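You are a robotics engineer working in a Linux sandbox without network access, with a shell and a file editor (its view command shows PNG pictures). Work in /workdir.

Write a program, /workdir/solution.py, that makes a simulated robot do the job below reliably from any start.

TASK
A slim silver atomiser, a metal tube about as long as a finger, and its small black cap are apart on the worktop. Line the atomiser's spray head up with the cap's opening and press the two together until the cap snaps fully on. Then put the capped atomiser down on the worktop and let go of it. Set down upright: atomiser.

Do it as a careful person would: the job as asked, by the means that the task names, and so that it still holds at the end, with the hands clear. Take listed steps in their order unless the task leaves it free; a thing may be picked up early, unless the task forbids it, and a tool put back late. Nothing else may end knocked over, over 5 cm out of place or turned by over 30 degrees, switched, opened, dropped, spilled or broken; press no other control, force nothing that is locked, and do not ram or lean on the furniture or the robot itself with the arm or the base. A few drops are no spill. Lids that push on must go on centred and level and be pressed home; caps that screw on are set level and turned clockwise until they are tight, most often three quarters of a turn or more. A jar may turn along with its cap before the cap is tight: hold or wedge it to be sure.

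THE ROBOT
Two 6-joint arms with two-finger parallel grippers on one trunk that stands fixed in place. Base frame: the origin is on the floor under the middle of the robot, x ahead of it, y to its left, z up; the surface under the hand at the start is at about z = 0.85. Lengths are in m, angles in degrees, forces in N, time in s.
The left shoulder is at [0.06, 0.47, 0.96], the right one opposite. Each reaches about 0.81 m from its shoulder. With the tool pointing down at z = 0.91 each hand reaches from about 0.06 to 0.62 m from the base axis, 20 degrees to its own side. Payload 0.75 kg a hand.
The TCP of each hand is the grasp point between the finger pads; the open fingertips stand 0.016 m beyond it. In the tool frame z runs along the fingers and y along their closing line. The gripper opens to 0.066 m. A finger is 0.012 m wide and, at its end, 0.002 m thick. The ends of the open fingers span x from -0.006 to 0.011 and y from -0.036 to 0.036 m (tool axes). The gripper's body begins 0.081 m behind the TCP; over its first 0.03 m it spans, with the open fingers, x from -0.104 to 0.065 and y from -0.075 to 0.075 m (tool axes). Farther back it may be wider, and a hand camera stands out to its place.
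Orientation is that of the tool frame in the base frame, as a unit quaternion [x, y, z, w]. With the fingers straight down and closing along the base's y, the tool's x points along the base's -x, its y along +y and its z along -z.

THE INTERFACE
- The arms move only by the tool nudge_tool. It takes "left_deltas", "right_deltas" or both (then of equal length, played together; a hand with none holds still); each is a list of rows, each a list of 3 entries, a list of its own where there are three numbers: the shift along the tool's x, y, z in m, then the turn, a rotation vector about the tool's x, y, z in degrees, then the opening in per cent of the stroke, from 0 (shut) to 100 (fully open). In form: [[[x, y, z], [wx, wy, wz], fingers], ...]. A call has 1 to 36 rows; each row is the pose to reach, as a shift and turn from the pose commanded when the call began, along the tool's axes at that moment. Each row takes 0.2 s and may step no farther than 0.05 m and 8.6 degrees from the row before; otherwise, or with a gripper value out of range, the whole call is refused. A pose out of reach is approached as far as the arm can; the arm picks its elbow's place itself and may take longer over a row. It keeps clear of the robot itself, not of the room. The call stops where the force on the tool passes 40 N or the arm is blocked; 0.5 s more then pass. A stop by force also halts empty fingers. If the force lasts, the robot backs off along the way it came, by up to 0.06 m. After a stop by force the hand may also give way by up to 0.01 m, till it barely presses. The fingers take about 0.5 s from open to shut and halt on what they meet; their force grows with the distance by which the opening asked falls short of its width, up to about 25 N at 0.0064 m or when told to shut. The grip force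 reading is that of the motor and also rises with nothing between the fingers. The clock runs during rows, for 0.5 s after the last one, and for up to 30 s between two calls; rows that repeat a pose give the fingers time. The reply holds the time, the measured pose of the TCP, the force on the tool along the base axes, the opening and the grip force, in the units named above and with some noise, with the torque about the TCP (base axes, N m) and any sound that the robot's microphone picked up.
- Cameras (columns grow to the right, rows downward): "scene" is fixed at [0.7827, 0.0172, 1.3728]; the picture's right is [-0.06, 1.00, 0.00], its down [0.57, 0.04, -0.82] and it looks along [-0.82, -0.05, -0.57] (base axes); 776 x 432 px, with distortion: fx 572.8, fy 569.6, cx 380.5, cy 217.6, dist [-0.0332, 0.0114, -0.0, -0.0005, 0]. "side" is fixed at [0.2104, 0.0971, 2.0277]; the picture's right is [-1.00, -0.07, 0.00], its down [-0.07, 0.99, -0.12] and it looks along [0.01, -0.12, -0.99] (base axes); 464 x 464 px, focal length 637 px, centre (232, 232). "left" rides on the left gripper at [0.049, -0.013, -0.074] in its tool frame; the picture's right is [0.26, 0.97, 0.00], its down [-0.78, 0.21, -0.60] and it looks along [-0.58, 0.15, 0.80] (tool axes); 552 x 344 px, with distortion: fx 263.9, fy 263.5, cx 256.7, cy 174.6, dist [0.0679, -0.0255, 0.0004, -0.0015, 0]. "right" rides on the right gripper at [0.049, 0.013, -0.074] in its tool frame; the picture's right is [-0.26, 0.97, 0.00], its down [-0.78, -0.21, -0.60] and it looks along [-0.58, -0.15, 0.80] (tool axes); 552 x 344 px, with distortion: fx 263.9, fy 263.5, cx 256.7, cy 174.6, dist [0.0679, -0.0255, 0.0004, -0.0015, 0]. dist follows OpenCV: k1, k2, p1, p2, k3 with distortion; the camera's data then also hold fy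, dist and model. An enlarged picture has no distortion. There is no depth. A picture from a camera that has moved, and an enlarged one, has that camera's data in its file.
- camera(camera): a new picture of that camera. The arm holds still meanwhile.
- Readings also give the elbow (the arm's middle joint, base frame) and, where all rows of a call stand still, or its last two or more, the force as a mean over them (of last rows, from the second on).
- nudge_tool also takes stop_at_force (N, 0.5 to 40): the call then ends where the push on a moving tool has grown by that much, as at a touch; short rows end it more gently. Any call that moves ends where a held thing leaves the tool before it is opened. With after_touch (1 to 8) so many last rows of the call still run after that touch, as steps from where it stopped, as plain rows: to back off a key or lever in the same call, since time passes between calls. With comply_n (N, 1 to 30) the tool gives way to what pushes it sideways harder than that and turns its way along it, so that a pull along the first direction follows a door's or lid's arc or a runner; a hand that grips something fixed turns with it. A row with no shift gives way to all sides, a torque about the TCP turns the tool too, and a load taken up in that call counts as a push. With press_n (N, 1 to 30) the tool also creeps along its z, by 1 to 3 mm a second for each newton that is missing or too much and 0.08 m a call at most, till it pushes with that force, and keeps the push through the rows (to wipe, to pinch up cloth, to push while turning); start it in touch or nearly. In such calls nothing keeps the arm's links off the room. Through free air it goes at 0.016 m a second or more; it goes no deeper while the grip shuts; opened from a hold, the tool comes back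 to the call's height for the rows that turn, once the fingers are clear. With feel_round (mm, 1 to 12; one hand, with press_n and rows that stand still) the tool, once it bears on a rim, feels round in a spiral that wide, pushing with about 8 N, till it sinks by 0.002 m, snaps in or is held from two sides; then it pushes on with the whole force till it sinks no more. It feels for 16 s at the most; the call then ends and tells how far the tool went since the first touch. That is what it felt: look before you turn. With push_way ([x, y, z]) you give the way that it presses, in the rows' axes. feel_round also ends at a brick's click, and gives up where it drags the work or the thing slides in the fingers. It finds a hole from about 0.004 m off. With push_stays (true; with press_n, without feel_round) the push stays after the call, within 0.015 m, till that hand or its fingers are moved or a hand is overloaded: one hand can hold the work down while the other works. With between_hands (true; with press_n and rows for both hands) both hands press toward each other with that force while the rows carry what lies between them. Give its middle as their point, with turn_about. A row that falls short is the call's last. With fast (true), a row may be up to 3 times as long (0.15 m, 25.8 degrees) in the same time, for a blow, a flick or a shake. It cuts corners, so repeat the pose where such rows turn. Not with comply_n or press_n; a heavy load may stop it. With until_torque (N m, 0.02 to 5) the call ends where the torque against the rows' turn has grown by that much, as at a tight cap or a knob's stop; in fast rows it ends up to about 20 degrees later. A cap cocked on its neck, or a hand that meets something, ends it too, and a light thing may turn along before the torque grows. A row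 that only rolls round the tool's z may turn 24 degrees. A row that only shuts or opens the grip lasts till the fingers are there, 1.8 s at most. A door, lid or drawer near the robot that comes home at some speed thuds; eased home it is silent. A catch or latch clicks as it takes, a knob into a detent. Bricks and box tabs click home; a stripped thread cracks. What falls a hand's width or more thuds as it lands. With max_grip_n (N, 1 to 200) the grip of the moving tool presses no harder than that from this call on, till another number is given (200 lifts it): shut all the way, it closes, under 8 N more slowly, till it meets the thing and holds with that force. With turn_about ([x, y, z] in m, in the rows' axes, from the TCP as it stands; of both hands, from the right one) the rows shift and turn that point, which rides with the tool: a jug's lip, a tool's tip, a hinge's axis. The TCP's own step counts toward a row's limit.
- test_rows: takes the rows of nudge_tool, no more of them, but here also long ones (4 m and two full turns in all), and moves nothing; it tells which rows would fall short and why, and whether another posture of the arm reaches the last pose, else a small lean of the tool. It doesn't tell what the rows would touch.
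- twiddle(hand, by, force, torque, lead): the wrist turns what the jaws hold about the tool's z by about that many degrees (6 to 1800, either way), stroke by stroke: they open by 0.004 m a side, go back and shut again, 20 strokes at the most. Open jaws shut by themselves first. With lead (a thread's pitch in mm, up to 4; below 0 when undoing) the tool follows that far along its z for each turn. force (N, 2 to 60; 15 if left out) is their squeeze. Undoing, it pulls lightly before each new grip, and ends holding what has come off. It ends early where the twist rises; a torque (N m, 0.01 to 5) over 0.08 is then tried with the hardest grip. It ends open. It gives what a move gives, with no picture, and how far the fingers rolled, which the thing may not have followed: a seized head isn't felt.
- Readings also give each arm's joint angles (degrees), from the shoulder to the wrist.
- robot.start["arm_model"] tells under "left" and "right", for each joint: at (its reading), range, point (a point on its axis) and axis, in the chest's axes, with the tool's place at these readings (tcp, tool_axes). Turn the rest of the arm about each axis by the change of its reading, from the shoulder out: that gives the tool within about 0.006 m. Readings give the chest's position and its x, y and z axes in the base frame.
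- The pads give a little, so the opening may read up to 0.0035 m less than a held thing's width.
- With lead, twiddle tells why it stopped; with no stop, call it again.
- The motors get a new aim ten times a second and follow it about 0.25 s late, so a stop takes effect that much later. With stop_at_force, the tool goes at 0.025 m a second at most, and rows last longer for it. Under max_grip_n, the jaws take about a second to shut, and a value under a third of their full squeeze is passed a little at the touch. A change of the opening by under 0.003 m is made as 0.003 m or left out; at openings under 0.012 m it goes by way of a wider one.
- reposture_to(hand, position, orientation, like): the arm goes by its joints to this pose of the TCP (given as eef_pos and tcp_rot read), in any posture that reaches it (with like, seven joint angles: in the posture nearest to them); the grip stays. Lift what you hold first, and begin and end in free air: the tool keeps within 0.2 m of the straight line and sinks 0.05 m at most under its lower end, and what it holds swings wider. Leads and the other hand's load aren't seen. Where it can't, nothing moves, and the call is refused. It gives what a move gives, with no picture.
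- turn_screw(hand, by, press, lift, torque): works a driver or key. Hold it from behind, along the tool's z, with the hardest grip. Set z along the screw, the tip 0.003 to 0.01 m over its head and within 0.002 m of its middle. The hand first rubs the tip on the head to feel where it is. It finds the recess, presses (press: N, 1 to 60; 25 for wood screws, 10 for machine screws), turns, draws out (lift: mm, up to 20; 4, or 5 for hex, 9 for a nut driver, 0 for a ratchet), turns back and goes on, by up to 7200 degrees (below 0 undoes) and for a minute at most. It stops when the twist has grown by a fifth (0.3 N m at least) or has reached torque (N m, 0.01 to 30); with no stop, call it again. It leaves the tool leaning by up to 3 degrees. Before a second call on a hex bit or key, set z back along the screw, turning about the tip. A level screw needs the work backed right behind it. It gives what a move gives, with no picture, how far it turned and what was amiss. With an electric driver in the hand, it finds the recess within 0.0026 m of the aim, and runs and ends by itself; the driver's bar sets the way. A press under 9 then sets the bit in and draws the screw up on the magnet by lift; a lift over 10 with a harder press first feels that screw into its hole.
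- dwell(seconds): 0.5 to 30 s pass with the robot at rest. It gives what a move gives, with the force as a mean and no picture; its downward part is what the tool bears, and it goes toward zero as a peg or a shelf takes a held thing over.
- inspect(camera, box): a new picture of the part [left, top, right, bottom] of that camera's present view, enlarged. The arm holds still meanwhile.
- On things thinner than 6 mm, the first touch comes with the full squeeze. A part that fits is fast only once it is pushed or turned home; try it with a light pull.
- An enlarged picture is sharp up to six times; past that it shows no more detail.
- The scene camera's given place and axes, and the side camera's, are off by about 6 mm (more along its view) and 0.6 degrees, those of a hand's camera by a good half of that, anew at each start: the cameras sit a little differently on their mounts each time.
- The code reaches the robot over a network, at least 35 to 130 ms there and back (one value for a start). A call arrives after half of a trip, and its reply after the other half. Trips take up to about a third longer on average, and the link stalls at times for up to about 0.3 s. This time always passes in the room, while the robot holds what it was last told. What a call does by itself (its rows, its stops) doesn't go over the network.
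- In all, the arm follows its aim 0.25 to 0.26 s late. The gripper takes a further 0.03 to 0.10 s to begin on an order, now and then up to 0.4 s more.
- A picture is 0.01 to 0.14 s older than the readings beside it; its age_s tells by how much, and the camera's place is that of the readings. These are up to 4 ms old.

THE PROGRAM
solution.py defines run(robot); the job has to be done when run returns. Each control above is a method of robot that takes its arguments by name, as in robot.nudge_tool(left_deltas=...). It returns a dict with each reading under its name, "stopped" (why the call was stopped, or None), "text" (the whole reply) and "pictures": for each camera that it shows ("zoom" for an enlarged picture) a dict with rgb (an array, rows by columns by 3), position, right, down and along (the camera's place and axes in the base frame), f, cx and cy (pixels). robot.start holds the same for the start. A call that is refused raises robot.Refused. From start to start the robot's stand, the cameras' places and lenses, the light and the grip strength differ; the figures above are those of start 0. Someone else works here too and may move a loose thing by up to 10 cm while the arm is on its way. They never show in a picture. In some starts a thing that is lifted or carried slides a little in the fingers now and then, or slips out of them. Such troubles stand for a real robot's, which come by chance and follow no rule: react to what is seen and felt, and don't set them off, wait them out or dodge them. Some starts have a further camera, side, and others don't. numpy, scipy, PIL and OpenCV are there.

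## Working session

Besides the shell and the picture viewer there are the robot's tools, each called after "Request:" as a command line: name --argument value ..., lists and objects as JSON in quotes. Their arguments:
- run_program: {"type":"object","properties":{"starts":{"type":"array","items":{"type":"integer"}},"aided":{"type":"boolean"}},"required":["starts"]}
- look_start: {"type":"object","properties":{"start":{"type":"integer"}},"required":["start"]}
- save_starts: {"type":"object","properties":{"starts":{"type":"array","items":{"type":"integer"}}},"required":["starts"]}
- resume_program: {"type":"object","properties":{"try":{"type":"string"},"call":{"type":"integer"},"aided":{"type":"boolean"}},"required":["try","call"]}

Start 0 reads:
t: 0.0
left_eef_pos: [0.2753, 0.0919, 1.0696]
left_tcp_rot: [0.001, 1.0, 0.006, -0.003]
left_ft_force: [0.1, 0.8, -1.1]
left_wrist_torque: [0.02, -0.08, 0.01]
left_gripper_width: 0.066
left_grip_force: 0.1
left_joint angles: [60.4, 16.0, 0.0, 66.8, 0.0, 97.9, 60.3]
left_elbow: [0.1289, 0.3478, 1.2319]
right_eef_pos: [0.2624, -0.1236, 1.0954]
right_tcp_rot: [-0.001, 1.0, -0.005, -0.003]
right_ft_force: [-0.3, -0.6, -0.3]
right_wrist_torque: [-0.04, 0.03, 0.01]
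right_gripper_width: 0.066
right_grip_force: 0.1
right_joint angles: [59.7, 9.3, 0.0, 71.3, 0.0, 100.0, 59.6]
right_elbow: [0.1141, -0.3772, 1.246]
chest position: [-0.0001, 0.0001, 0.9602]
chest axes: [[1.0, 0.0, 0.0], [0.0, 1.0, 0.0], [0.0, 0.0, 1.0]]
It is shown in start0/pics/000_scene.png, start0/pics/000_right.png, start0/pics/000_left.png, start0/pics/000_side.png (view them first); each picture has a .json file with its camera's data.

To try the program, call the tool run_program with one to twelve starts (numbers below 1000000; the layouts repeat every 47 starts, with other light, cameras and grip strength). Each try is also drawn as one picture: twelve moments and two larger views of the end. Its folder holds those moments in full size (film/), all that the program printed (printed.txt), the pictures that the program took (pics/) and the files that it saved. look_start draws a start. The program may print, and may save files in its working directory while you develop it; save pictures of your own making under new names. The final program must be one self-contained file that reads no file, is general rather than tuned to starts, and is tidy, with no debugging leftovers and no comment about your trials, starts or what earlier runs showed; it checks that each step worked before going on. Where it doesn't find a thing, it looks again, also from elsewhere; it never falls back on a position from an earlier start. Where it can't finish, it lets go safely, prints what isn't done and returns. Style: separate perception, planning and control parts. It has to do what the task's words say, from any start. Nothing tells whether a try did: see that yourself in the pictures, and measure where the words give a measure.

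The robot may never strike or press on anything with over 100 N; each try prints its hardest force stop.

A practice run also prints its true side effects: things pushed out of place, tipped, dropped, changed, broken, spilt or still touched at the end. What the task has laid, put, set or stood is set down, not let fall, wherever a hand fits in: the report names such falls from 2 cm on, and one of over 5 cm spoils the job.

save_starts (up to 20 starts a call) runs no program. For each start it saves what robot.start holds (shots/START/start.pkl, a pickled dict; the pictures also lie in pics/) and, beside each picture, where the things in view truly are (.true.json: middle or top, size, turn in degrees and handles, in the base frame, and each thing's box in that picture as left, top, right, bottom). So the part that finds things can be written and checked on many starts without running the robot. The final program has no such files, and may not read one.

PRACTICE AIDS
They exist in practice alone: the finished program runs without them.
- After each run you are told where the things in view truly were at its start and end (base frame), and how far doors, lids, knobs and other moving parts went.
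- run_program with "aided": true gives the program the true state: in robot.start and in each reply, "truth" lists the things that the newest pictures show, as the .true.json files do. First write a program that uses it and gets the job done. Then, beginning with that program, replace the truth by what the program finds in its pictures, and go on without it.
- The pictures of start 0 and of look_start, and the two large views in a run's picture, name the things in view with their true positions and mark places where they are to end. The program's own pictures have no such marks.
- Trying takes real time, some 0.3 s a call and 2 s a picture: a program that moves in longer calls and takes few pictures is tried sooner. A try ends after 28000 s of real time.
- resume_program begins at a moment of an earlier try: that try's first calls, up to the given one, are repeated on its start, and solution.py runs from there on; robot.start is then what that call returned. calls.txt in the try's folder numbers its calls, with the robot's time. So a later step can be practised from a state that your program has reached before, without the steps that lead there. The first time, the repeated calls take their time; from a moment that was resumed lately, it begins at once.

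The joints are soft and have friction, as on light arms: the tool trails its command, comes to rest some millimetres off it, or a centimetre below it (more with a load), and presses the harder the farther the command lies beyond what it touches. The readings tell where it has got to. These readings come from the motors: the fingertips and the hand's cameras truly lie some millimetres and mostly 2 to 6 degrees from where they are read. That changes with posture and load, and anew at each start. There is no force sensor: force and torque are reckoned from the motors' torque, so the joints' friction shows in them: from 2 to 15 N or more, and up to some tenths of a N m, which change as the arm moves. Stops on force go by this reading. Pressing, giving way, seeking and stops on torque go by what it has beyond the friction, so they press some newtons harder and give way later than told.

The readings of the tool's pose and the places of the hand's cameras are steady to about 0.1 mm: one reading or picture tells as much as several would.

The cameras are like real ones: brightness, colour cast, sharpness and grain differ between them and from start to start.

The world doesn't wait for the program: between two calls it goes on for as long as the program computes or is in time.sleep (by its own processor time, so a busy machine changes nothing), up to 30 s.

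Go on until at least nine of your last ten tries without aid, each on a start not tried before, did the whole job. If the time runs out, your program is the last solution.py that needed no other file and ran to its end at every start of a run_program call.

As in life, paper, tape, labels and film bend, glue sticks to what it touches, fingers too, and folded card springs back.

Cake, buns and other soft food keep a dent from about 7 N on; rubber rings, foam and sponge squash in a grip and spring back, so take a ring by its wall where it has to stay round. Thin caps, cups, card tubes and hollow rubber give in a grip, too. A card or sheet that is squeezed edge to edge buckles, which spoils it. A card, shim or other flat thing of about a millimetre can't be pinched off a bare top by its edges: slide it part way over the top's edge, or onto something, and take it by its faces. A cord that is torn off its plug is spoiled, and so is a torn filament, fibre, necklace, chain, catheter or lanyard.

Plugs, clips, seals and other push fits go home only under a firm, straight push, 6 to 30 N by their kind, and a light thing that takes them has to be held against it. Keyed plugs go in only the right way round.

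```bash
cd /workdir; ls -laR . | head -60; cat start0/pics/*.json; nproc; free -g; python3 -c "import cv2,scipy,numpy,PIL;print(cv2.__version__,scipy.__version__,numpy.__version__,PIL.__version__)"; pip list 2>/dev/null
```

```text
.:
total 16
drwxr-xr-x  4 agent agent 4096 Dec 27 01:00 .
drwxr-xr-x 22 root  root  4096 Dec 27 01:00 ..
drwxr-xr-x  2 agent agent 4096 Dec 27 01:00 pics
drwxr-xr-x  3 agent agent 4096 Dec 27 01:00 start0

./pics:
total 8
drwxr-xr-x 2 agent agent 4096 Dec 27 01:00 .
drwxr-xr-x 4 agent agent 4096 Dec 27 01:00 ..

./start0:
total 12
drwxr-xr-x 3 agent agent 4096 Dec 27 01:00 .
drwxr-xr-x 4 agent agent 4096 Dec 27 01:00 ..
drwxr-xr-x 2 agent agent 4096 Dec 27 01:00 pics

./start0/pics:
total 1220
drwxr-xr-x 2 agent agent   4096 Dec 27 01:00 .
drwxr-xr-x 3 agent agent   4096 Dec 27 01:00 ..
-rw-r--r-- 1 agent agent    277 Jan  1  1970 000_left.json
-rw-r--r-- 1 agent agent 249310 Jan  1  1970 000_left.png
-rw-r--r-- 1 agent agent    280 Jan  1  1970 000_right.json
-rw-r--r-- 1 agent agent 288188 Jan  1  1970 000_right.png
-rw-r--r-- 1 agent agent    273 Jan  1  1970 000_scene.json
-rw-r--r-- 1 agent agent 390886 Jan  1  1970 000_scene.png
-rw-r--r-- 1 agent agent    198 Jan  1  1970 000_side.json
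-rw-r--r-- 1 agent agent 290693 Jan  1  1970 000_side.png
{"position": [0.2274, 0.0789, 1.1441], "right": [-0.2551, 0.9669, 0.0121], "down": [0.7797, 0.1983, 0.5939], "along": [0.5718, 0.1609, -0.8044], "f": 263.9, "cx": 256.7, "cy": 174.6, "fy": 263.5, "dist": [0.0679, -0.0255, 0.0004, -0.0015, 0], "model": "radial", "age_s": 0.028}{"position": [0.2149, -0.1097, 1.1696], "right": [0.2543, 0.9671, -0.0114], "down": [0.7789, -0.1978, 0.5951], "along": [0.5732, -0.1602, -0.8036], "f": 263.9, "cx": 256.7, "cy": 174.6, "fy": 263.5, "dist": [0.0679, -0.0255, 0.0004, -0.0015, 0], "model": "radial", "age_s": 0.042}{"position": [0.7827, 0.0172, 1.3728], "right": [-0.0617, 0.9981, 0.0], "down": [0.5719, 0.0354, -0.8196], "along": [-0.818, -0.0506, -0.573], "f": 572.8, "cx": 380.5, "cy": 217.6, "fy": 569.6, "dist": [-0.0332, 0.0114, -0.0, -0.0005, 0], "model": "radial", "age_s": 0.052}{"position": [0.2104, 0.0971, 2.0277], "right": [-0.9974, -0.0715, 0.0], "down": [-0.0709, 0.9896, -0.125], "along": [0.0089, -0.1247, -0.9922], "f": 637.4, "cx": 232.0, "cy": 232.0, "age_s": 0.031}2
               total        used        free      shared  buff/cache   available
Mem:               3           0           3           0           0           3
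Swap:              0           0           0
4.12.0 1.16.1 2.3.5 12.3.0
```

View /workdir/start0/pics/000_scene.png

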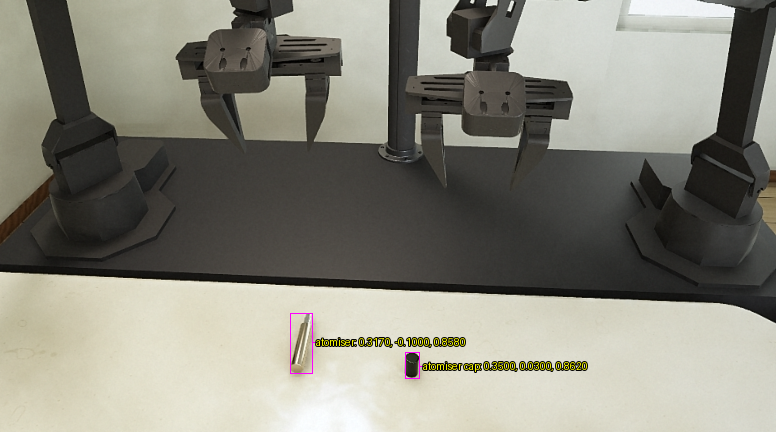

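View /workdir/start0/pics/000_right.png

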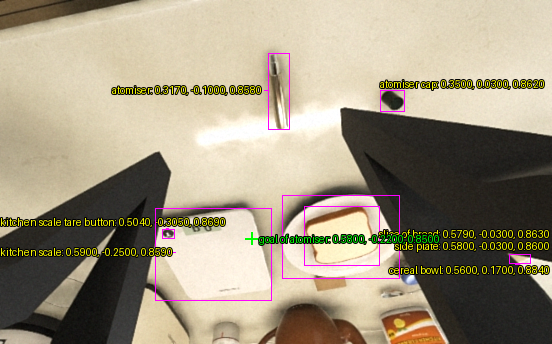

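View /workdir/start0/pics/000_left.png

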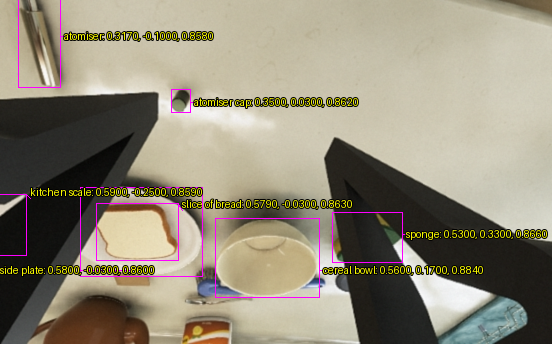

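View /workdir/start0/pics/000_side.png

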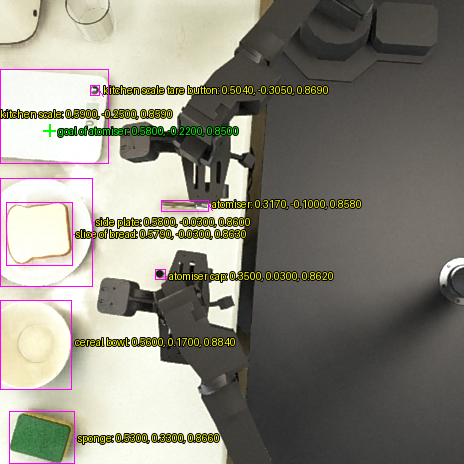

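Request:
save_starts --starts '[0,1,2,3,4,5,6,7,8,9,10,11,12,13,14,15,16,17,18,19]'

```text
shots/0: start.pkl, pics/000_scene.true.json, pics/000_right.true.json, pics/000_left.true.json, pics/000_side.true.json
shots/1: start.pkl, pics/000_scene.true.json, pics/000_right.true.json, pics/000_left.true.json, pics/000_side.true.json
shots/2: start.pkl, pics/000_scene.true.json, pics/000_right.true.json, pics/000_left.true.json, pics/000_side.true.json
shots/3: start.pkl, pics/000_scene.true.json, pics/000_right.true.json, pics/000_left.true.json, pics/000_side.true.json
shots/4: start.pkl, pics/000_scene.true.json, pics/000_right.true.json, pics/000_left.true.json, pics/000_side.true.json
shots/5: start.pkl, pics/000_scene.true.json, pics/000_right.true.json, pics/000_left.true.json, pics/000_side.true.json
shots/6: start.pkl, pics/000_scene.true.json, pics/000_right.true.json, pics/000_left.true.json, pics/000_side.true.json
shots/7: start.pkl, pics/000_scene.true.json, pics/000_right.true.json, pics/000_left.true.json, pics/000_side.true.json
shots/8: start.pkl, pics/000_scene.true.json, pics/000_right.true.json, pics/000_left.true.json, pics/000_side.true.json
shots/9: start.pkl, pics/000_scene.true.json, pics/000_right.true.json, pics/000_left.true.json, pics/000_side.true.json
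shots/10: start.pkl, pics/000_scene.true.json, pics/000_right.true.json, pics/000_left.true.json, pics/000_side.true.json
shots/11: start.pkl, pics/000_scene.true.json, pics/000_right.true.json, pics/000_left.true.json, pics/000_side.true.json
shots/12: start.pkl, pics/000_scene.true.json, pics/000_right.true.json, pics/000_left.true.json, pics/000_side.true.json
shots/13: start.pkl, pics/000_scene.true.json, pics/000_right.true.json, pics/000_left.true.json, pics/000_side.true.json
shots/14: start.pkl, pics/000_scene.true.json, pics/000_right.true.json, pics/000_left.true.json, pics/000_side.true.json
shots/15: start.pkl, pics/000_scene.true.json, pics/000_right.true.json, pics/000_left.true.json, pics/000_side.true.json
shots/16: start.pkl, pics/000_scene.true.json, pics/000_right.true.json, pics/000_left.true.json, pics/000_side.true.json
shots/17: start.pkl, pics/000_scene.true.json, pics/000_right.true.json, pics/000_left.true.json, pics/000_side.true.json
shots/18: start.pkl, pics/000_scene.true.json, pics/000_right.true.json, pics/000_left.true.json, pics/000_side.true.json
shots/19: start.pkl, pics/000_scene.true.json, pics/000_right.true.json, pics/000_left.true.json, pics/000_side.true.json
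```

```bash
cd /workdir; ls -R shots/0; cat shots/0/pics/000_scene.true.json; echo; cat shots/0/pics/000_right.true.json; echo; python3 -c "
import pickle,pprint
d=pickle.load(open('shots/0/start.pkl','rb'))
for k,v in d.items():
    if k=='pictures':
        for c,p in v.items(): print(c,{a:(b if a!='rgb' else b.shape) for a,b in p.items()})
    else: print(k,repr(v))
"
```

```text
shots/0:
pics
start.pkl

shots/0/pics:
000_left.json
000_left.png
000_left.true.json
000_right.json
000_right.png
000_right.true.json
000_scene.json
000_scene.png
000_scene.true.json
000_side.json
000_side.png
000_side.true.json
{"time_s": 0.0, "things": [{"name": "atomiser", "centre": [0.317, -0.1, 0.858], "size": [0.016, 0.016, 0.086], "yaw": -90.0, "tilt": 90, "foot_top_z": [0.85, 0.866], "box": [290, 313, 312, 373]}, {"name": "worktop", "top": [0.58, -0.22, 0.85], "size": [1.28, 0.66], "yaw": -90.0}, {"name": "atomiser cap", "centre": [0.35, 0.03, 0.862], "size": [0.016, 0.016, 0.025], "yaw": -90.0, "tilt": 0, "foot_top_z": [0.85, 0.875], "box": [405, 352, 419, 378]}, {"name": "cereal bowl", "centre": [0.56, 0.17, 0.884], "size": [0.15, 0.148, 0.068], "yaw": -90.0, "tilt": 0, "foot_top_z": [0.85, 0.918]}, {"name": "kitchen scale tare button", "centre": [0.504, -0.305, 0.869], "handles": [[0.504, -0.305, 0.871]], "moves": "slides", "axis": [0.0, 0.0, -1.0], "now": -0.0, "shut_open": [0.0, 0.002]}, {"name": "slice of bread", "centre": [0.579, -0.03, 0.863], "corners": [[0.634, -0.07, 0.86], [0.617, 0.026, 0.863], [0.518, 0.001, 0.867], [0.539, -0.086, 0.859]], "top_z": 0.869}, {"name": "side plate", "centre": [0.58, -0.03, 0.86], "size": [0.2, 0.197, 0.02], "yaw": -90.0, "tilt": 0, "foot_top_z": [0.85, 0.87]}, {"name": "sponge", "centre": [0.53, 0.33, 0.866], "corners": [[0.579, 0.352, 0.853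], [0.491, 0.367, 0.853], [0.481, 0.308, 0.867], [0.569, 0.293, 0.879]], "top_z": 0.882}, {"name": "kitchen scale", "centre": [0.59, -0.25, 0.859], "size": [0.17, 0.22, 0.018], "yaw": -90.0, "tilt": 0, "foot_top_z": [0.85, 0.868]}]}
{"time_s": 0.0, "things": [{"name": "atomiser", "centre": [0.317, -0.1, 0.858], "size": [0.016, 0.016, 0.086], "yaw": -90.0, "tilt": 90, "foot_top_z": [0.85, 0.866], "box": [268, 53, 289, 129]}, {"name": "worktop", "top": [0.58, -0.22, 0.85], "size": [1.28, 0.66], "yaw": -90.0}, {"name": "atomiser cap", "centre": [0.35, 0.03, 0.862], "size": [0.016, 0.016, 0.025], "yaw": -90.0, "tilt": 0, "foot_top_z": [0.85, 0.875], "box": [380, 90, 404, 111]}, {"name": "cereal bowl", "centre": [0.56, 0.17, 0.884], "size": [0.15, 0.148, 0.068], "yaw": -90.0, "tilt": 0, "foot_top_z": [0.85, 0.918], "box": [509, 254, 530, 263]}, {"name": "kitchen scale tare button", "centre": [0.504, -0.305, 0.869], "handles": [[0.504, -0.305, 0.871]], "moves": "slides", "axis": [0.0, 0.0, -1.0], "now": -0.0, "shut_open": [0.0, 0.002], "box": [162, 229, 174, 238]}, {"name": "slice of bread", "centre": [0.579, -0.03, 0.863], "corners": [[0.634, -0.07, 0.86], [0.617, 0.026, 0.863], [0.518, 0.001, 0.867], [0.539, -0.086, 0.859]], "top_z": 0.869, "box": [304, 206, 379, 265]}, {"name": "side plate", "centre": [0.58, -0.03, 0.86], "size": [0.2, 0.197, 0.02], "yaw": -90.0, "tilt": 0, "foot_top_z": [0.85, 0.87], "box": [282, 195, 399, 278]}, {"name": "sponge", "centre": [0.53, 0.33, 0.866], "corners": [[0.579, 0.352, 0.853], [0.491, 0.367, 0.853], [0.481, 0.308, 0.867], [0.569, 0.293, 0.879]], "top_z": 0.882}, {"name": "kitchen scale", "centre": [0.59, -0.25, 0.859], "size": [0.17, 0.22, 0.018], "yaw": -90.0, "tilt": 0, "foot_top_z": [0.85, 0.868], "box": [155, 208, 271, 300]}]}
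stopped None
text 't: 0.0\nleft_eef_pos: [0.2753, 0.0919, 1.0696]\nleft_tcp_rot: [0.001, 1.0, 0.006, -0.003]\nleft_ft_force: [0.1, 0.8, -1.1]\nleft_wrist_torque: [0.02, -0.08, 0.01]\nleft_gripper_width: 0.066\nleft_grip_force: 0.1\nleft_joint angles: [60.4, 16.0, 0.0, 66.8, 0.0, 97.9, 60.3]\nleft_elbow: [0.1289, 0.3478, 1.2319]\nright_eef_pos: [0.2624, -0.1236, 1.0954]\nright_tcp_rot: [-0.001, 1.0, -0.005, -0.003]\nright_ft_force: [-0.3, -0.6, -0.3]\nright_wrist_torque: [-0.04, 0.03, 0.01]\nright_gripper_width: 0.066\nright_grip_force: 0.1\nright_joint angles: [59.7, 9.3, 0.0, 71.3, 0.0, 100.0, 59.6]\nright_elbow: [0.1141, -0.3772, 1.246]\nchest position: [-0.0001, 0.0001, 0.9602]\nchest axes: [[1.0, 0.0, 0.0], [0.0, 1.0, 0.0], [0.0, 0.0, 1.0]]'
t 0.0
left_eef_pos [0.2753, 0.0919, 1.0696]
left_tcp_rot [0.001, 1.0, 0.006, -0.003]
left_ft_force [0.1, 0.8, -1.1]
left_wrist_torque [0.02, -0.08, 0.01]
left_gripper_width 0.066
left_grip_force 0.1
left_joint angles [60.4, 16.0, 0.0, 66.8, 0.0, 97.9, 60.3]
left_elbow [0.1289, 0.3478, 1.2319]
right_eef_pos [0.2624, -0.1236, 1.0954]
right_tcp_rot [-0.001, 1.0, -0.005, -0.003]
right_ft_force [-0.3, -0.6, -0.3]
right_wrist_torque [-0.04, 0.03, 0.01]
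right_gripper_width 0.066
right_grip_force 0.1
right_joint angles [59.7, 9.3, 0.0, 71.3, 0.0, 100.0, 59.6]
right_elbow [0.1141, -0.3772, 1.246]
chest position [-0.0001, 0.0001, 0.9602]
chest axes [[1.0, 0.0, 0.0], [0.0, 1.0, 0.0], [0.0, 0.0, 1.0]]
scene {'position': array([0.7827, 0.0172, 1.3728]), 'right': array([-0.0617,  0.9981,  0.    ]), 'down': array([ 0.5719,  0.0354, -0.8196]), 'along': array([-0.818 , -0.0506, -0.573 ]), 'f': 572.8, 'cx': 380.5, 'cy': 217.6, 'fy': 569.6, 'dist': array([-0.0332,  0.0114, -0.    , -0.0005,  0.    ]), 'model': 'radial', 'age_s': 0.052, 'rgb': (432, 776, 3)}
right {'position': array([ 0.2149, -0.1097,  1.1696]), 'right': array([ 0.2543,  0.9671, -0.0114]), 'down': array([ 0.7789, -0.1978,  0.5951]), 'along': array([ 0.5732, -0.1602, -0.8036]), 'f': 263.9, 'cx': 256.7, 'cy': 174.6, 'fy': 263.5, 'dist': array([ 0.0679, -0.0255,  0.0004, -0.0015,  0.    ]), 'model': 'radial', 'age_s': 0.042, 'rgb': (344, 552, 3)}
left {'position': array([0.2274, 0.0789, 1.1441]), 'right': array([-0.2551,  0.9669,  0.0121]), 'down': array([0.7797, 0.1983, 0.5939]), 'along': array([ 0.5718,  0.1609, -0.8044]), 'f': 263.9, 'cx': 256.7, 'cy': 174.6, 'fy': 263.5, 'dist': array([ 0.0679, -0.0255,  0.0004, -0.0015,  0.    ]), 'model': 'radial', 'age_s': 0.028, 'rgb': (344, 552, 3)}
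side {'position': array([0.2104, 0.0971, 2.0277]), 'right': array([-0.9974, -0.0715,  0.    ]), 'down': array([-0.0709,  0.9896, -0.125 ]), 'along': array([ 0.0089, -0.1247, -0.9922]), 'f': 637.4, 'cx': 232.0, 'cy': 232.0, 'age_s': 0.031, 'rgb': (464, 464, 3)}
arm_model {'left': {'at': [60.37, 16.04, 0.0, 66.79, 0.03, 97.94, 60.27], 'range': [[-175.0, 175.0], [-104.0, 70.0], [0.0, 0.0], [2.0, 178.0], [-175.0, 175.0], [-105.0, 126.0], [-175.0, 175.0]], 'point': [[0.06, 0.47, -0.048], [0.06, 0.47, 0.0], [0.06, 0.47, 0.0], [0.1293, 0.3482, 0.2719], [0.2274, 0.1757, 0.2968], [0.2764, 0.0895, 0.3093], [0.2757, 0.0907, 0.2046]], 'axis': [[0.0, 0.0, -1.0], [0.8692, 0.4944, 0.0], [0.0, 0.0, 0.0], [0.8692, 0.4944, 0.0], [-0.4905, 0.8624, -0.1248], [0.8693, 0.4944, -0.0004], [0.007, -0.0115, 0.9999]], 'slides': [False, False, False, False, False, False, False], 'tcp': [0.2751, 0.0918, 0.1096], 'tool_axes': [[-1.0, 0.001, 0.0062], [0.001, 0.9999, 0.0115], [-0.0062, 0.0115, -0.9999]]}, 'right': {'at': [59.73, 9.34, 0.0, 71.32, -0.02, 99.97, 59.58], 'range': [[-175.0, 175.0], [-104.0, 70.0], [0.0, 0.0], [2.0, 178.0], [-175.0, 175.0], [-105.0, 126.0], [-175.0, 175.0]], 'point': [[0.06, -0.47, -0.0481], [0.06, -0.47, 0.0], [0.06, -0.47, 0.0], [0.1142, -0.3772, 0.2863], [0.2137, -0.2067, 0.3188], [0.2634, -0.1215, 0.335], [0.2629, -0.1225, 0.2303]], 'axis': [[0.0, 0.0, 1.0], [-0.8636, 0.5041, 0.0], [0.0, 0.0, 0.0], [-0.8636, 0.5041, 0.0], [0.4974, 0.8522, 0.1622], [-0.8636, 0.5042, -0.0003], [-0.0053, -0.0097, -0.9999]], 'slides': [False, False, False, False, False, False, False], 'tcp': [0.2624, -0.1235, 0.1353], 'tool_axes': [[-1.0, -0.0016, 0.0045], [-0.0017, 1.0, -0.0097], [-0.0045, -0.0097, -0.9999]]}}
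```

Request:
save_starts --starts '[20,21,22,23,24,25,26,27,28,29,30,31,32,33,34,35,36,37,38,39]'

```text
shots/20: start.pkl, pics/000_scene.true.json, pics/000_right.true.json, pics/000_left.true.json, pics/000_side.true.json
shots/21: start.pkl, pics/000_scene.true.json, pics/000_right.true.json, pics/000_left.true.json, pics/000_side.true.json
shots/22: start.pkl, pics/000_scene.true.json, pics/000_right.true.json, pics/000_left.true.json, pics/000_side.true.json
shots/23: start.pkl, pics/000_scene.true.json, pics/000_right.true.json, pics/000_left.true.json, pics/000_side.true.json
shots/24: start.pkl, pics/000_scene.true.json, pics/000_right.true.json, pics/000_left.true.json, pics/000_side.true.json
shots/25: start.pkl, pics/000_scene.true.json, pics/000_right.true.json, pics/000_left.true.json, pics/000_side.true.json
shots/26: start.pkl, pics/000_scene.true.json, pics/000_right.true.json, pics/000_left.true.json, pics/000_side.true.json
shots/27: start.pkl, pics/000_scene.true.json, pics/000_right.true.json, pics/000_left.true.json, pics/000_side.true.json
shots/28: start.pkl, pics/000_scene.true.json, pics/000_right.true.json, pics/000_left.true.json, pics/000_side.true.json
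shots/29: start.pkl, pics/000_scene.true.json, pics/000_right.true.json, pics/000_left.true.json, pics/000_side.true.json
shots/30: start.pkl, pics/000_scene.true.json, pics/000_right.true.json, pics/000_left.true.json, pics/000_side.true.json
shots/31: start.pkl, pics/000_scene.true.json, pics/000_right.true.json, pics/000_left.true.json, pics/000_side.true.json
shots/32: start.pkl, pics/000_scene.true.json, pics/000_right.true.json, pics/000_left.true.json, pics/000_side.true.json
shots/33: start.pkl, pics/000_scene.true.json, pics/000_right.true.json, pics/000_left.true.json, pics/000_side.true.json
shots/34: start.pkl, pics/000_scene.true.json, pics/000_right.true.json, pics/000_left.true.json, pics/000_side.true.json
shots/35: start.pkl, pics/000_scene.true.json, pics/000_right.true.json, pics/000_left.true.json, pics/000_side.true.json
shots/36: start.pkl, pics/000_scene.true.json, pics/000_right.true.json, pics/000_left.true.json, pics/000_side.true.json
shots/37: start.pkl, pics/000_scene.true.json, pics/000_right.true.json, pics/000_left.true.json, pics/000_side.true.json
shots/38: start.pkl, pics/000_scene.true.json, pics/000_right.true.json, pics/000_left.true.json, pics/000_side.true.json
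shots/39: start.pkl, pics/000_scene.true.json, pics/000_right.true.json, pics/000_left.true.json, pics/000_side.true.json
```

Request:
save_starts --starts '[40,41,42,43,44,45,46,47,48,49,50,51,52,53,54,55,56,57,58,59]'

```text
shots/40: start.pkl, pics/000_scene.true.json, pics/000_right.true.json, pics/000_left.true.json, pics/000_side.true.json
shots/41: start.pkl, pics/000_scene.true.json, pics/000_right.true.json, pics/000_left.true.json, pics/000_side.true.json
shots/42: start.pkl, pics/000_scene.true.json, pics/000_right.true.json, pics/000_left.true.json, pics/000_side.true.json
shots/43: start.pkl, pics/000_scene.true.json, pics/000_right.true.json, pics/000_left.true.json, pics/000_side.true.json
shots/44: start.pkl, pics/000_scene.true.json, pics/000_right.true.json, pics/000_left.true.json, pics/000_side.true.json
shots/45: start.pkl, pics/000_scene.true.json, pics/000_right.true.json, pics/000_left.true.json, pics/000_side.true.json
shots/46: start.pkl, pics/000_scene.true.json, pics/000_right.true.json, pics/000_left.true.json, pics/000_side.true.json
shots/47: start.pkl, pics/000_scene.true.json, pics/000_right.true.json, pics/000_left.true.json, pics/000_side.true.json
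shots/48: start.pkl, pics/000_scene.true.json, pics/000_right.true.json, pics/000_left.true.json, pics/000_side.true.json
shots/49: start.pkl, pics/000_scene.true.json, pics/000_right.true.json, pics/000_left.true.json, pics/000_side.true.json
shots/50: start.pkl, pics/000_scene.true.json, pics/000_right.true.json, pics/000_left.true.json, pics/000_side.true.json
shots/51: start.pkl, pics/000_scene.true.json, pics/000_right.true.json, pics/000_left.true.json, pics/000_side.true.json
shots/52: start.pkl, pics/000_scene.true.json, pics/000_right.true.json, pics/000_left.true.json, pics/000_side.true.json
shots/53: start.pkl, pics/000_scene.true.json, pics/000_right.true.json, pics/000_left.true.json, pics/000_side.true.json
shots/54: start.pkl, pics/000_scene.true.json, pics/000_right.true.json, pics/000_left.true.json, pics/000_side.true.json
shots/55: start.pkl, pics/000_scene.true.json, pics/000_right.true.json, pics/000_left.true.json, pics/000_side.true.json
shots/56: start.pkl, pics/000_scene.true.json, pics/000_right.true.json, pics/000_left.true.json, pics/000_side.true.json
shots/57: start.pkl, pics/000_scene.true.json, pics/000_right.true.json, pics/000_left.true.json, pics/000_side.true.json
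shots/58: start.pkl, pics/000_scene.true.json, pics/000_right.true.json, pics/000_left.true.json, pics/000_side.true.json
shots/59: start.pkl, pics/000_scene.true.json, pics/000_right.true.json, pics/000_left.true.json, pics/000_side.true.json
```

```bash
cd /workdir; cat > tab.py <<'E'
import json,pickle,glob,os
import numpy as np
for s in range(60):
    d=pickle.load(open(f'shots/{s}/start.pkl','rb'))
    T={}
    for f in glob.glob(f'shots/{s}/pics/*.true.json'):
        for t in json.load(open(f))['things']: T[t['name']]=t
    a=T.get('atomiser');c=T.get('atomiser cap');w=T.get('worktop')
    print(s,'A',a['centre'],a['size'],a['yaw'],a['tilt'],'C',c['centre'],c['size'],c['tilt'],'W',w['top'],w['yaw'],list(d['pictures'])[3:],np.round(d['pictures']['scene']['position'],2), d['left_eef_pos'],d['right_eef_pos'])
E
python3 tab.py
python3 - <<'E'
import cv2,numpy as np
for k in range(3):
    ims=[]
    for s in range(k*20,k*20+20):
        im=cv2.imread(f'/workdir/shots/{s}/pics/000_scene.png')
        im=cv2.resize(im,(466,260),interpolation=cv2.INTER_AREA)
        cv2.putText(im,str(s),(5,20),0,0.7,(0,0,255),2)
        ims.append(im)
    cv2.imwrite(f'/workdir/m{k}.png',np.vstack([np.hstack(ims[i*4:i*4+4]) for i in range(5)]))
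E
```

```text
0 A [0.317, -0.1, 0.858] [0.016, 0.016, 0.086] -90.0 90 C [0.35, 0.03, 0.862] [0.016, 0.016, 0.025] 0 W [0.58, -0.22, 0.85] -90.0 ['side'] [0.78 0.02 1.37] [0.2753, 0.0919, 1.0696] [0.2624, -0.1236, 1.0954]
1 A [0.417, -0.05, 0.858] [0.016, 0.016, 0.086] -90.0 90 C [0.45, 0.08, 0.862] [0.016, 0.016, 0.025] 0 W [0.68, -0.17, 0.85] -90.0 ['side'] [ 0.88 -0.02  1.39] [0.3628, 0.2076, 1.0265] [0.3378, -0.1047, 1.0255]
2 A [0.417, 0.0, 0.858] [0.016, 0.016, 0.086] -90.0 90 C [0.45, 0.13, 0.862] [0.016, 0.016, 0.025] 0 W [0.68, -0.12, 0.85] -90.0 ['side'] [0.72 0.46 1.37] [0.2946, 0.1971, 1.1303] [0.347, -0.0692, 1.0242]
3 A [0.367, -0.05, 0.858] [0.016, 0.016, 0.086] -90.0 90 C [0.4, 0.08, 0.862] [0.016, 0.016, 0.025] 0 W [0.63, -0.17, 0.85] -90.0 ['side'] [0.66 0.39 1.48] [0.3603, 0.2131, 1.0616] [0.2793, -0.0755, 1.0828]
4 A [0.367, -0.1, 0.858] [0.016, 0.016, 0.086] -90.0 90 C [0.4, 0.03, 0.862] [0.016, 0.016, 0.025] 0 W [0.63, -0.22, 0.85] -90.0 ['side'] [ 0.79 -0.01  1.42] [0.2785, 0.0824, 1.053] [0.3188, -0.1543, 1.0479]
5 A [0.317, -0.1, 0.858] [0.016, 0.016, 0.086] -90.0 90 C [0.35, 0.03, 0.862] [0.016, 0.016, 0.025] 0 W [0.58, -0.22, 0.85] -90.0 ['side'] [-0.12 -0.35  1.52] [0.3431, 0.0878, 1.0244] [0.355, -0.2203, 1.0506]
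6 A [0.417, -0.05, 0.858] [0.016, 0.016, 0.086] -90.0 90 C [0.45, 0.08, 0.862] [0.016, 0.016, 0.025] 0 W [0.68, -0.17, 0.85] -90.0 ['side'] [ 0.84 -0.13  1.39] [0.3103, 0.1714, 1.1068] [0.3198, -0.1528, 1.0581]
7 A [0.417, 0.0, 0.858] [0.016, 0.016, 0.086] -90.0 90 C [0.45, 0.13, 0.862] [0.016, 0.016, 0.025] 0 W [0.68, -0.12, 0.85] -90.0 ['side'] [ 0.4  -0.72  1.65] [0.3095, 0.1718, 1.1184] [0.3475, -0.0669, 1.0248]
8 A [0.367, -0.05, 0.858] [0.016, 0.016, 0.086] -90.0 90 C [0.4, 0.08, 0.862] [0.016, 0.016, 0.025] 0 W [0.63, -0.17, 0.85] -90.0 ['side'] [ 0.02 -0.42  1.51] [0.3275, 0.1361, 1.0516] [0.374, -0.1874, 1.0267]
9 A [0.367, -0.1, 0.858] [0.016, 0.016, 0.086] -90.0 90 C [0.4, 0.03, 0.862] [0.016, 0.016, 0.025] 0 W [0.63, -0.22, 0.85] -90.0 ['side'] [ 0.76 -0.19  1.43] [0.2676, 0.1117, 1.0964] [0.3084, -0.1742, 1.0675]
10 A [0.317, -0.1, 0.858] [0.016, 0.016, 0.086] -90.0 90 C [0.35, 0.03, 0.862] [0.016, 0.016, 0.025] 0 W [0.58, -0.22, 0.85] -90.0 ['side'] [-0.19 -0.4   1.41] [0.3431, 0.0887, 1.0252] [0.3609, -0.2108, 1.0258]
11 A [0.417, -0.05, 0.858] [0.016, 0.016, 0.086] -90.0 90 C [0.45, 0.08, 0.862] [0.016, 0.016, 0.025] 0 W [0.68, -0.17, 0.85] -90.0 ['side'] [0.65 0.42 1.48] [0.3653, 0.2041, 1.0509] [0.3384, -0.1036, 1.026]
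12 A [0.417, 0.0, 0.858] [0.016, 0.016, 0.086] -90.0 90 C [0.45, 0.13, 0.862] [0.016, 0.016, 0.025] 0 W [0.68, -0.12, 0.85] -90.0 ['side'] [0.72 0.08 1.55] [0.3982, 0.2808, 1.0256] [0.3321, -0.1226, 1.0249]
13 A [0.367, -0.05, 0.858] [0.016, 0.016, 0.086] -90.0 90 C [0.4, 0.08, 0.862] [0.016, 0.016, 0.025] 0 W [0.63, -0.17, 0.85] -90.0 ['side'] [-0.04 -0.39  1.44] [0.3101, 0.1713, 1.0761] [0.3278, -0.1348, 1.0263]
14 A [0.367, -0.1, 0.858] [0.016, 0.016, 0.086] -90.0 90 C [0.4, 0.03, 0.862] [0.016, 0.016, 0.025] 0 W [0.63, -0.22, 0.85] -90.0 ['side'] [ 0.77 -0.05  1.45] [0.3444, 0.0815, 1.0247] [0.3092, -0.1729, 1.1137]
15 A [0.317, -0.1, 0.858] [0.016, 0.016, 0.086] -90.0 90 C [0.35, 0.03, 0.862] [0.016, 0.016, 0.025] 0 W [0.58, -0.22, 0.85] -90.0 ['side'] [ 0.74 -0.21  1.38] [0.2714, 0.103, 1.0601] [0.3115, -0.1689, 1.1029]
16 A [0.417, -0.05, 0.858] [0.016, 0.016, 0.086] -90.0 90 C [0.45, 0.08, 0.862] [0.016, 0.016, 0.025] 0 W [0.68, -0.17, 0.85] -90.0 ['side'] [ 0.7  -0.33  1.43] [0.3275, 0.1343, 1.0256] [0.3312, -0.1242, 1.0258]
17 A [0.417, 0.0, 0.858] [0.016, 0.016, 0.086] -90.0 90 C [0.45, 0.13, 0.862] [0.016, 0.016, 0.025] 0 W [0.68, -0.12, 0.85] -90.0 ['side'] [ 0.71 -0.    1.55] [0.3126, 0.167, 1.0815] [0.3393, -0.0996, 1.025]
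18 A [0.367, -0.05, 0.858] [0.016, 0.016, 0.086] -90.0 90 C [0.4, 0.08, 0.862] [0.016, 0.016, 0.025] 0 W [0.63, -0.17, 0.85] -90.0 ['side'] [0.64 0.29 1.51] [0.3646, 0.2051, 1.0267] [0.3209, -0.1487, 1.026]
19 A [0.367, -0.1, 0.858] [0.016, 0.016, 0.086] -90.0 90 C [0.4, 0.03, 0.862] [0.016, 0.016, 0.025] 0 W [0.63, -0.22, 0.85] -90.0 ['side'] [ 0.69 -0.31  1.45] [0.3454, 0.0793, 1.0242] [0.3117, -0.1682, 1.0675]
20 A [0.417, -0.05, 0.858] [0.016, 0.016, 0.086] -90.0 90 C [0.45, 0.08, 0.862] [0.016, 0.016, 0.025] 0 W [0.68, -0.17, 0.85] -90.0 ['side'] [0.64 0.26 1.53] [0.3216, 0.1488, 1.0259] [0.3298, -0.1282, 1.0266]
21 A [0.417, 0.0, 0.858] [0.016, 0.016, 0.086] -90.0 90 C [0.45, 0.13, 0.862] [0.016, 0.016, 0.025] 0 W [0.68, -0.12, 0.85] -90.0 ['side'] [0.85 0.28 1.35] [0.3553, 0.2197, 1.0264] [0.343, -0.0869, 1.0251]
22 A [0.367, -0.05, 0.858] [0.016, 0.016, 0.086] -90.0 90 C [0.4, 0.08, 0.862] [0.016, 0.016, 0.025] 0 W [0.63, -0.17, 0.85] -90.0 ['side'] [-0.08 -0.41  1.4 ] [0.33, 0.1296, 1.0253] [0.2685, -0.1095, 1.0978]
23 A [0.367, -0.1, 0.858] [0.016, 0.016, 0.086] -90.0 90 C [0.4, 0.03, 0.862] [0.016, 0.016, 0.025] 0 W [0.63, -0.22, 0.85] -90.0 ['side'] [ 0.76 -0.23  1.42] [0.3263, 0.1373, 1.0257] [0.3174, -0.1567, 1.0776]
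24 A [0.417, -0.05, 0.858] [0.016, 0.016, 0.086] -90.0 90 C [0.45, 0.08, 0.862] [0.016, 0.016, 0.025] 0 W [0.68, -0.17, 0.85] -90.0 ['side'] [ 0.36 -0.44  1.51] [0.3186, 0.1546, 1.051] [0.317, -0.1573, 1.0256]
25 A [0.417, 0.0, 0.858] [0.016, 0.016, 0.086] -90.0 90 C [0.45, 0.13, 0.862] [0.016, 0.016, 0.025] 0 W [0.68, -0.12, 0.85] -90.0 ['side'] [0.77 0.41 1.34] [0.3089, 0.1743, 1.1024] [0.2797, -0.0749, 1.0675]
26 A [0.367, -0.05, 0.858] [0.016, 0.016, 0.086] -90.0 90 C [0.4, 0.08, 0.862] [0.016, 0.016, 0.025] 0 W [0.63, -0.17, 0.85] -90.0 ['side'] [0.03 0.4  1.54] [0.3692, 0.1969, 1.0265] [0.339, -0.101, 1.0251]
27 A [0.367, -0.1, 0.858] [0.016, 0.016, 0.086] -90.0 90 C [0.4, 0.03, 0.862] [0.016, 0.016, 0.025] 0 W [0.63, -0.22, 0.85] -90.0 ['side'] [0.85 0.09 1.35] [0.3309, 0.1264, 1.0255] [0.3245, -0.1424, 1.0511]
28 A [0.417, 0.0, 0.858] [0.016, 0.016, 0.086] -90.0 90 C [0.45, 0.13, 0.862] [0.016, 0.016, 0.025] 0 W [0.68, -0.12, 0.85] -90.0 ['side'] [0.66 0.34 1.5 ] [0.3694, 0.1966, 1.0266] [0.3368, -0.109, 1.0251]
29 A [0.367, -0.05, 0.858] [0.016, 0.016, 0.086] -90.0 90 C [0.4, 0.08, 0.862] [0.016, 0.016, 0.025] 0 W [0.63, -0.17, 0.85] -90.0 ['side'] [0.73 0.32 1.4 ] [0.3104, 0.1716, 1.0632] [0.2693, -0.1078, 1.0699]
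30 A [0.367, -0.1, 0.858] [0.016, 0.016, 0.086] -90.0 90 C [0.4, 0.03, 0.862] [0.016, 0.016, 0.025] 0 W [0.63, -0.22, 0.85] -90.0 ['side'] [-0.13 -0.4   1.39] [0.3346, 0.1177, 1.0257] [0.2623, -0.124, 1.0754]
31 A [0.417, 0.0, 0.858] [0.016, 0.016, 0.086] -90.0 90 C [0.45, 0.13, 0.862] [0.016, 0.016, 0.025] 0 W [0.68, -0.12, 0.85] -90.0 ['side'] [ 0.62 -0.21  1.53] [0.3529, 0.2246, 1.0704] [0.3453, -0.0793, 1.0247]
32 A [0.367, -0.05, 0.858] [0.016, 0.016, 0.086] -90.0 90 C [0.4, 0.08, 0.862] [0.016, 0.016, 0.025] 0 W [0.63, -0.17, 0.85] -90.0 ['side'] [-0.1   0.46  1.4 ] [0.3626, 0.2087, 1.0564] [0.3329, -0.1198, 1.0253]
33 A [0.367, -0.1, 0.858] [0.016, 0.016, 0.086] -90.0 90 C [0.4, 0.03, 0.862] [0.016, 0.016, 0.025] 0 W [0.63, -0.22, 0.85] -90.0 ['side'] [-0.05 -0.46  1.48] [0.3447, 0.0818, 1.0254] [0.405, -0.2671, 1.0562]
34 A [0.367, -0.05, 0.858] [0.016, 0.016, 0.086] -90.0 90 C [0.4, 0.08, 0.862] [0.016, 0.016, 0.025] 0 W [0.63, -0.17, 0.85] -90.0 ['side'] [ 0.82 -0.06  1.39] [0.2626, 0.1232, 1.1026] [0.3245, -0.1424, 1.0573]
35 A [0.367, -0.1, 0.858] [0.016, 0.016, 0.086] -90.0 90 C [0.4, 0.03, 0.862] [0.016, 0.016, 0.025] 0 W [0.63, -0.22, 0.85] -90.0 ['side'] [-0.17 -0.39  1.39] [0.2684, 0.1111, 1.0792] [0.3611, -0.211, 1.0542]
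36 A [0.367, -0.05, 0.858] [0.016, 0.016, 0.086] -90.0 90 C [0.4, 0.08, 0.862] [0.016, 0.016, 0.025] 0 W [0.63, -0.17, 0.85] -90.0 ['side'] [ 0.8  -0.04  1.4 ] [0.3735, 0.1884, 1.0265] [0.3203, -0.1508, 1.0261]
37 A [0.367, -0.1, 0.858] [0.016, 0.016, 0.086] -90.0 90 C [0.4, 0.03, 0.862] [0.016, 0.016, 0.025] 0 W [0.63, -0.22, 0.85] -90.0 ['side'] [0.62 0.3  1.49] [0.3349, 0.1149, 1.0254] [0.3223, -0.1459, 1.0264]
38 A [0.367, -0.05, 0.858] [0.016, 0.016, 0.086] -90.0 90 C [0.4, 0.08, 0.862] [0.016, 0.016, 0.025] 0 W [0.63, -0.17, 0.85] -90.0 ['side'] [0.83 0.12 1.36] [0.3053, 0.1792, 1.11] [0.2618, -0.1245, 1.0995]
39 A [0.367, -0.1, 0.858] [0.016, 0.016, 0.086] -90.0 90 C [0.4, 0.03, 0.862] [0.016, 0.016, 0.025] 0 W [0.63, -0.22, 0.85] -90.0 ['side'] [ 0.79 -0.2   1.39] [0.3317, 0.1238, 1.0261] [0.3173, -0.1569, 1.076]
40 A [0.367, -0.05, 0.858] [0.016, 0.016, 0.086] -90.0 90 C [0.4, 0.08, 0.862] [0.016, 0.016, 0.025] 0 W [0.63, -0.17, 0.85] -90.0 ['side'] [ 0.79 -0.24  1.33] [0.2604, 0.1289, 1.0984] [0.3371, -0.107, 1.0256]
41 A [0.367, -0.1, 0.858] [0.016, 0.016, 0.086] -90.0 90 C [0.4, 0.03, 0.862] [0.016, 0.016, 0.025] 0 W [0.63, -0.22, 0.85] -90.0 ['side'] [ 0.67 -0.09  1.54] [0.2776, 0.0849, 1.0751] [0.3149, -0.1626, 1.1105]
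42 A [0.367, -0.05, 0.858] [0.016, 0.016, 0.086] -90.0 90 C [0.4, 0.08, 0.862] [0.016, 0.016, 0.025] 0 W [0.63, -0.17, 0.85] -90.0 ['side'] [-0.03 -0.3   1.54] [0.2703, 0.1056, 1.0827] [0.3292, -0.1306, 1.0255]
43 A [0.367, -0.1, 0.858] [0.016, 0.016, 0.086] -90.0 90 C [0.4, 0.03, 0.862] [0.016, 0.016, 0.025] 0 W [0.63, -0.22, 0.85] -90.0 ['side'] [0.81 0.17 1.34] [0.3437, 0.0857, 1.0255] [0.3171, -0.1576, 1.0799]
44 A [0.367, -0.05, 0.858] [0.016, 0.016, 0.086] -90.0 90 C [0.4, 0.08, 0.862] [0.016, 0.016, 0.025] 0 W [0.63, -0.17, 0.85] -90.0 ['side'] [-0.16 -0.4   1.36] [0.3308, 0.1275, 1.0517] [0.319, -0.1537, 1.0263]
45 A [0.367, -0.1, 0.858] [0.016, 0.016, 0.086] -90.0 90 C [0.4, 0.03, 0.862] [0.016, 0.016, 0.025] 0 W [0.63, -0.22, 0.85] -90.0 ['side'] [-0.05 -0.36  1.49] [0.3304, 0.1276, 1.0257] [0.3116, -0.1686, 1.0769]
46 A [0.367, -0.1, 0.858] [0.016, 0.016, 0.086] -90.0 90 C [0.4, 0.03, 0.862] [0.016, 0.016, 0.025] 0 W [0.63, -0.22, 0.85] -90.0 ['side'] [0.59 0.22 1.53] [0.2807, 0.0756, 1.0776] [0.2948, -0.1965, 1.1154]
47 A [0.317, -0.1, 0.858] [0.016, 0.016, 0.086] -90.0 90 C [0.35, 0.03, 0.862] [0.016, 0.016, 0.025] 0 W [0.58, -0.22, 0.85] -90.0 ['side'] [-0.04 -0.46  1.48] [0.2842, 0.0574, 1.0825] [0.3665, -0.2012, 1.0265]
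48 A [0.417, -0.05, 0.858] [0.016, 0.016, 0.086] -90.0 90 C [0.45, 0.08, 0.862] [0.016, 0.016, 0.025] 0 W [0.68, -0.17, 0.85] -90.0 ['side'] [ 0.72 -0.23  1.48] [0.3658, 0.2029, 1.0266] [0.2784, -0.0812, 1.0753]
49 A [0.417, 0.0, 0.858] [0.016, 0.016, 0.086] -90.0 90 C [0.45, 0.13, 0.862] [0.016, 0.016, 0.025] 0 W [0.68, -0.12, 0.85] -90.0 ['side'] [ 0.61 -0.37  1.41] [0.3598, 0.2133, 1.026] [0.283, -0.0651, 1.0667]
50 A [0.367, -0.05, 0.858] [0.016, 0.016, 0.086] -90.0 90 C [0.4, 0.08, 0.862] [0.016, 0.016, 0.025] 0 W [0.63, -0.17, 0.85] -90.0 ['side'] [ 0.67 -0.1   1.53] [0.3654, 0.2047, 1.0259] [0.3187, -0.1531, 1.05]
51 A [0.367, -0.1, 0.858] [0.016, 0.016, 0.086] -90.0 90 C [0.4, 0.03, 0.862] [0.016, 0.016, 0.025] 0 W [0.63, -0.22, 0.85] -90.0 ['side'] [0.77 0.19 1.39] [0.3258, 0.1396, 1.057] [0.3701, -0.1949, 1.0257]
52 A [0.317, -0.1, 0.858] [0.016, 0.016, 0.086] -90.0 90 C [0.35, 0.03, 0.862] [0.016, 0.016, 0.025] 0 W [0.58, -0.22, 0.85] -90.0 ['side'] [-0.24 -0.37  1.35] [0.3355, 0.1123, 1.025] [0.317, -0.1568, 1.0486]
53 A [0.417, -0.05, 0.858] [0.016, 0.016, 0.086] -90.0 90 C [0.45, 0.08, 0.862] [0.016, 0.016, 0.025] 0 W [0.68, -0.17, 0.85] -90.0 ['side'] [ 0.77 -0.33  1.34] [0.3228, 0.1449, 1.0257] [0.2735, -0.0973, 1.093]
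54 A [0.417, 0.0, 0.858] [0.016, 0.016, 0.086] -90.0 90 C [0.45, 0.13, 0.862] [0.016, 0.016, 0.025] 0 W [0.68, -0.12, 0.85] -90.0 ['side'] [-0.1   0.41  1.4 ] [0.3524, 0.2244, 1.0824] [0.2747, -0.0933, 1.0847]
55 A [0.367, -0.05, 0.858] [0.016, 0.016, 0.086] -90.0 90 C [0.4, 0.08, 0.862] [0.016, 0.016, 0.025] 0 W [0.63, -0.17, 0.85] -90.0 ['side'] [0.68 0.21 1.51] [0.3685, 0.198, 1.0263] [0.3257, -0.1387, 1.0264]
56 A [0.367, -0.1, 0.858] [0.016, 0.016, 0.086] -90.0 90 C [0.4, 0.03, 0.862] [0.016, 0.016, 0.025] 0 W [0.63, -0.22, 0.85] -90.0 ['side'] [-0.1  -0.43  1.48] [0.2832, 0.0624, 1.0635] [0.3915, -0.2617, 1.0261]
57 A [0.317, -0.1, 0.858] [0.016, 0.016, 0.086] -90.0 90 C [0.35, 0.03, 0.862] [0.016, 0.016, 0.025] 0 W [0.58, -0.22, 0.85] -90.0 ['side'] [ 0.75 -0.04  1.4 ] [0.3411, 0.0952, 1.0255] [0.3201, -0.1509, 1.0602]
58 A [0.417, -0.05, 0.858] [0.016, 0.016, 0.086] -90.0 90 C [0.45, 0.08, 0.862] [0.016, 0.016, 0.025] 0 W [0.68, -0.17, 0.85] -90.0 ['side'] [0.72 0.28 1.47] [0.2686, 0.1095, 1.0664] [0.276, -0.0894, 1.0695]
59 A [0.417, 0.0, 0.858] [0.016, 0.016, 0.086] -90.0 90 C [0.45, 0.13, 0.862] [0.016, 0.016, 0.025] 0 W [0.68, -0.12, 0.85] -90.0 ['side'] [0.66 0.43 1.45] [0.3828, 0.2459, 1.0259] [0.3319, -0.123, 1.0509]
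```

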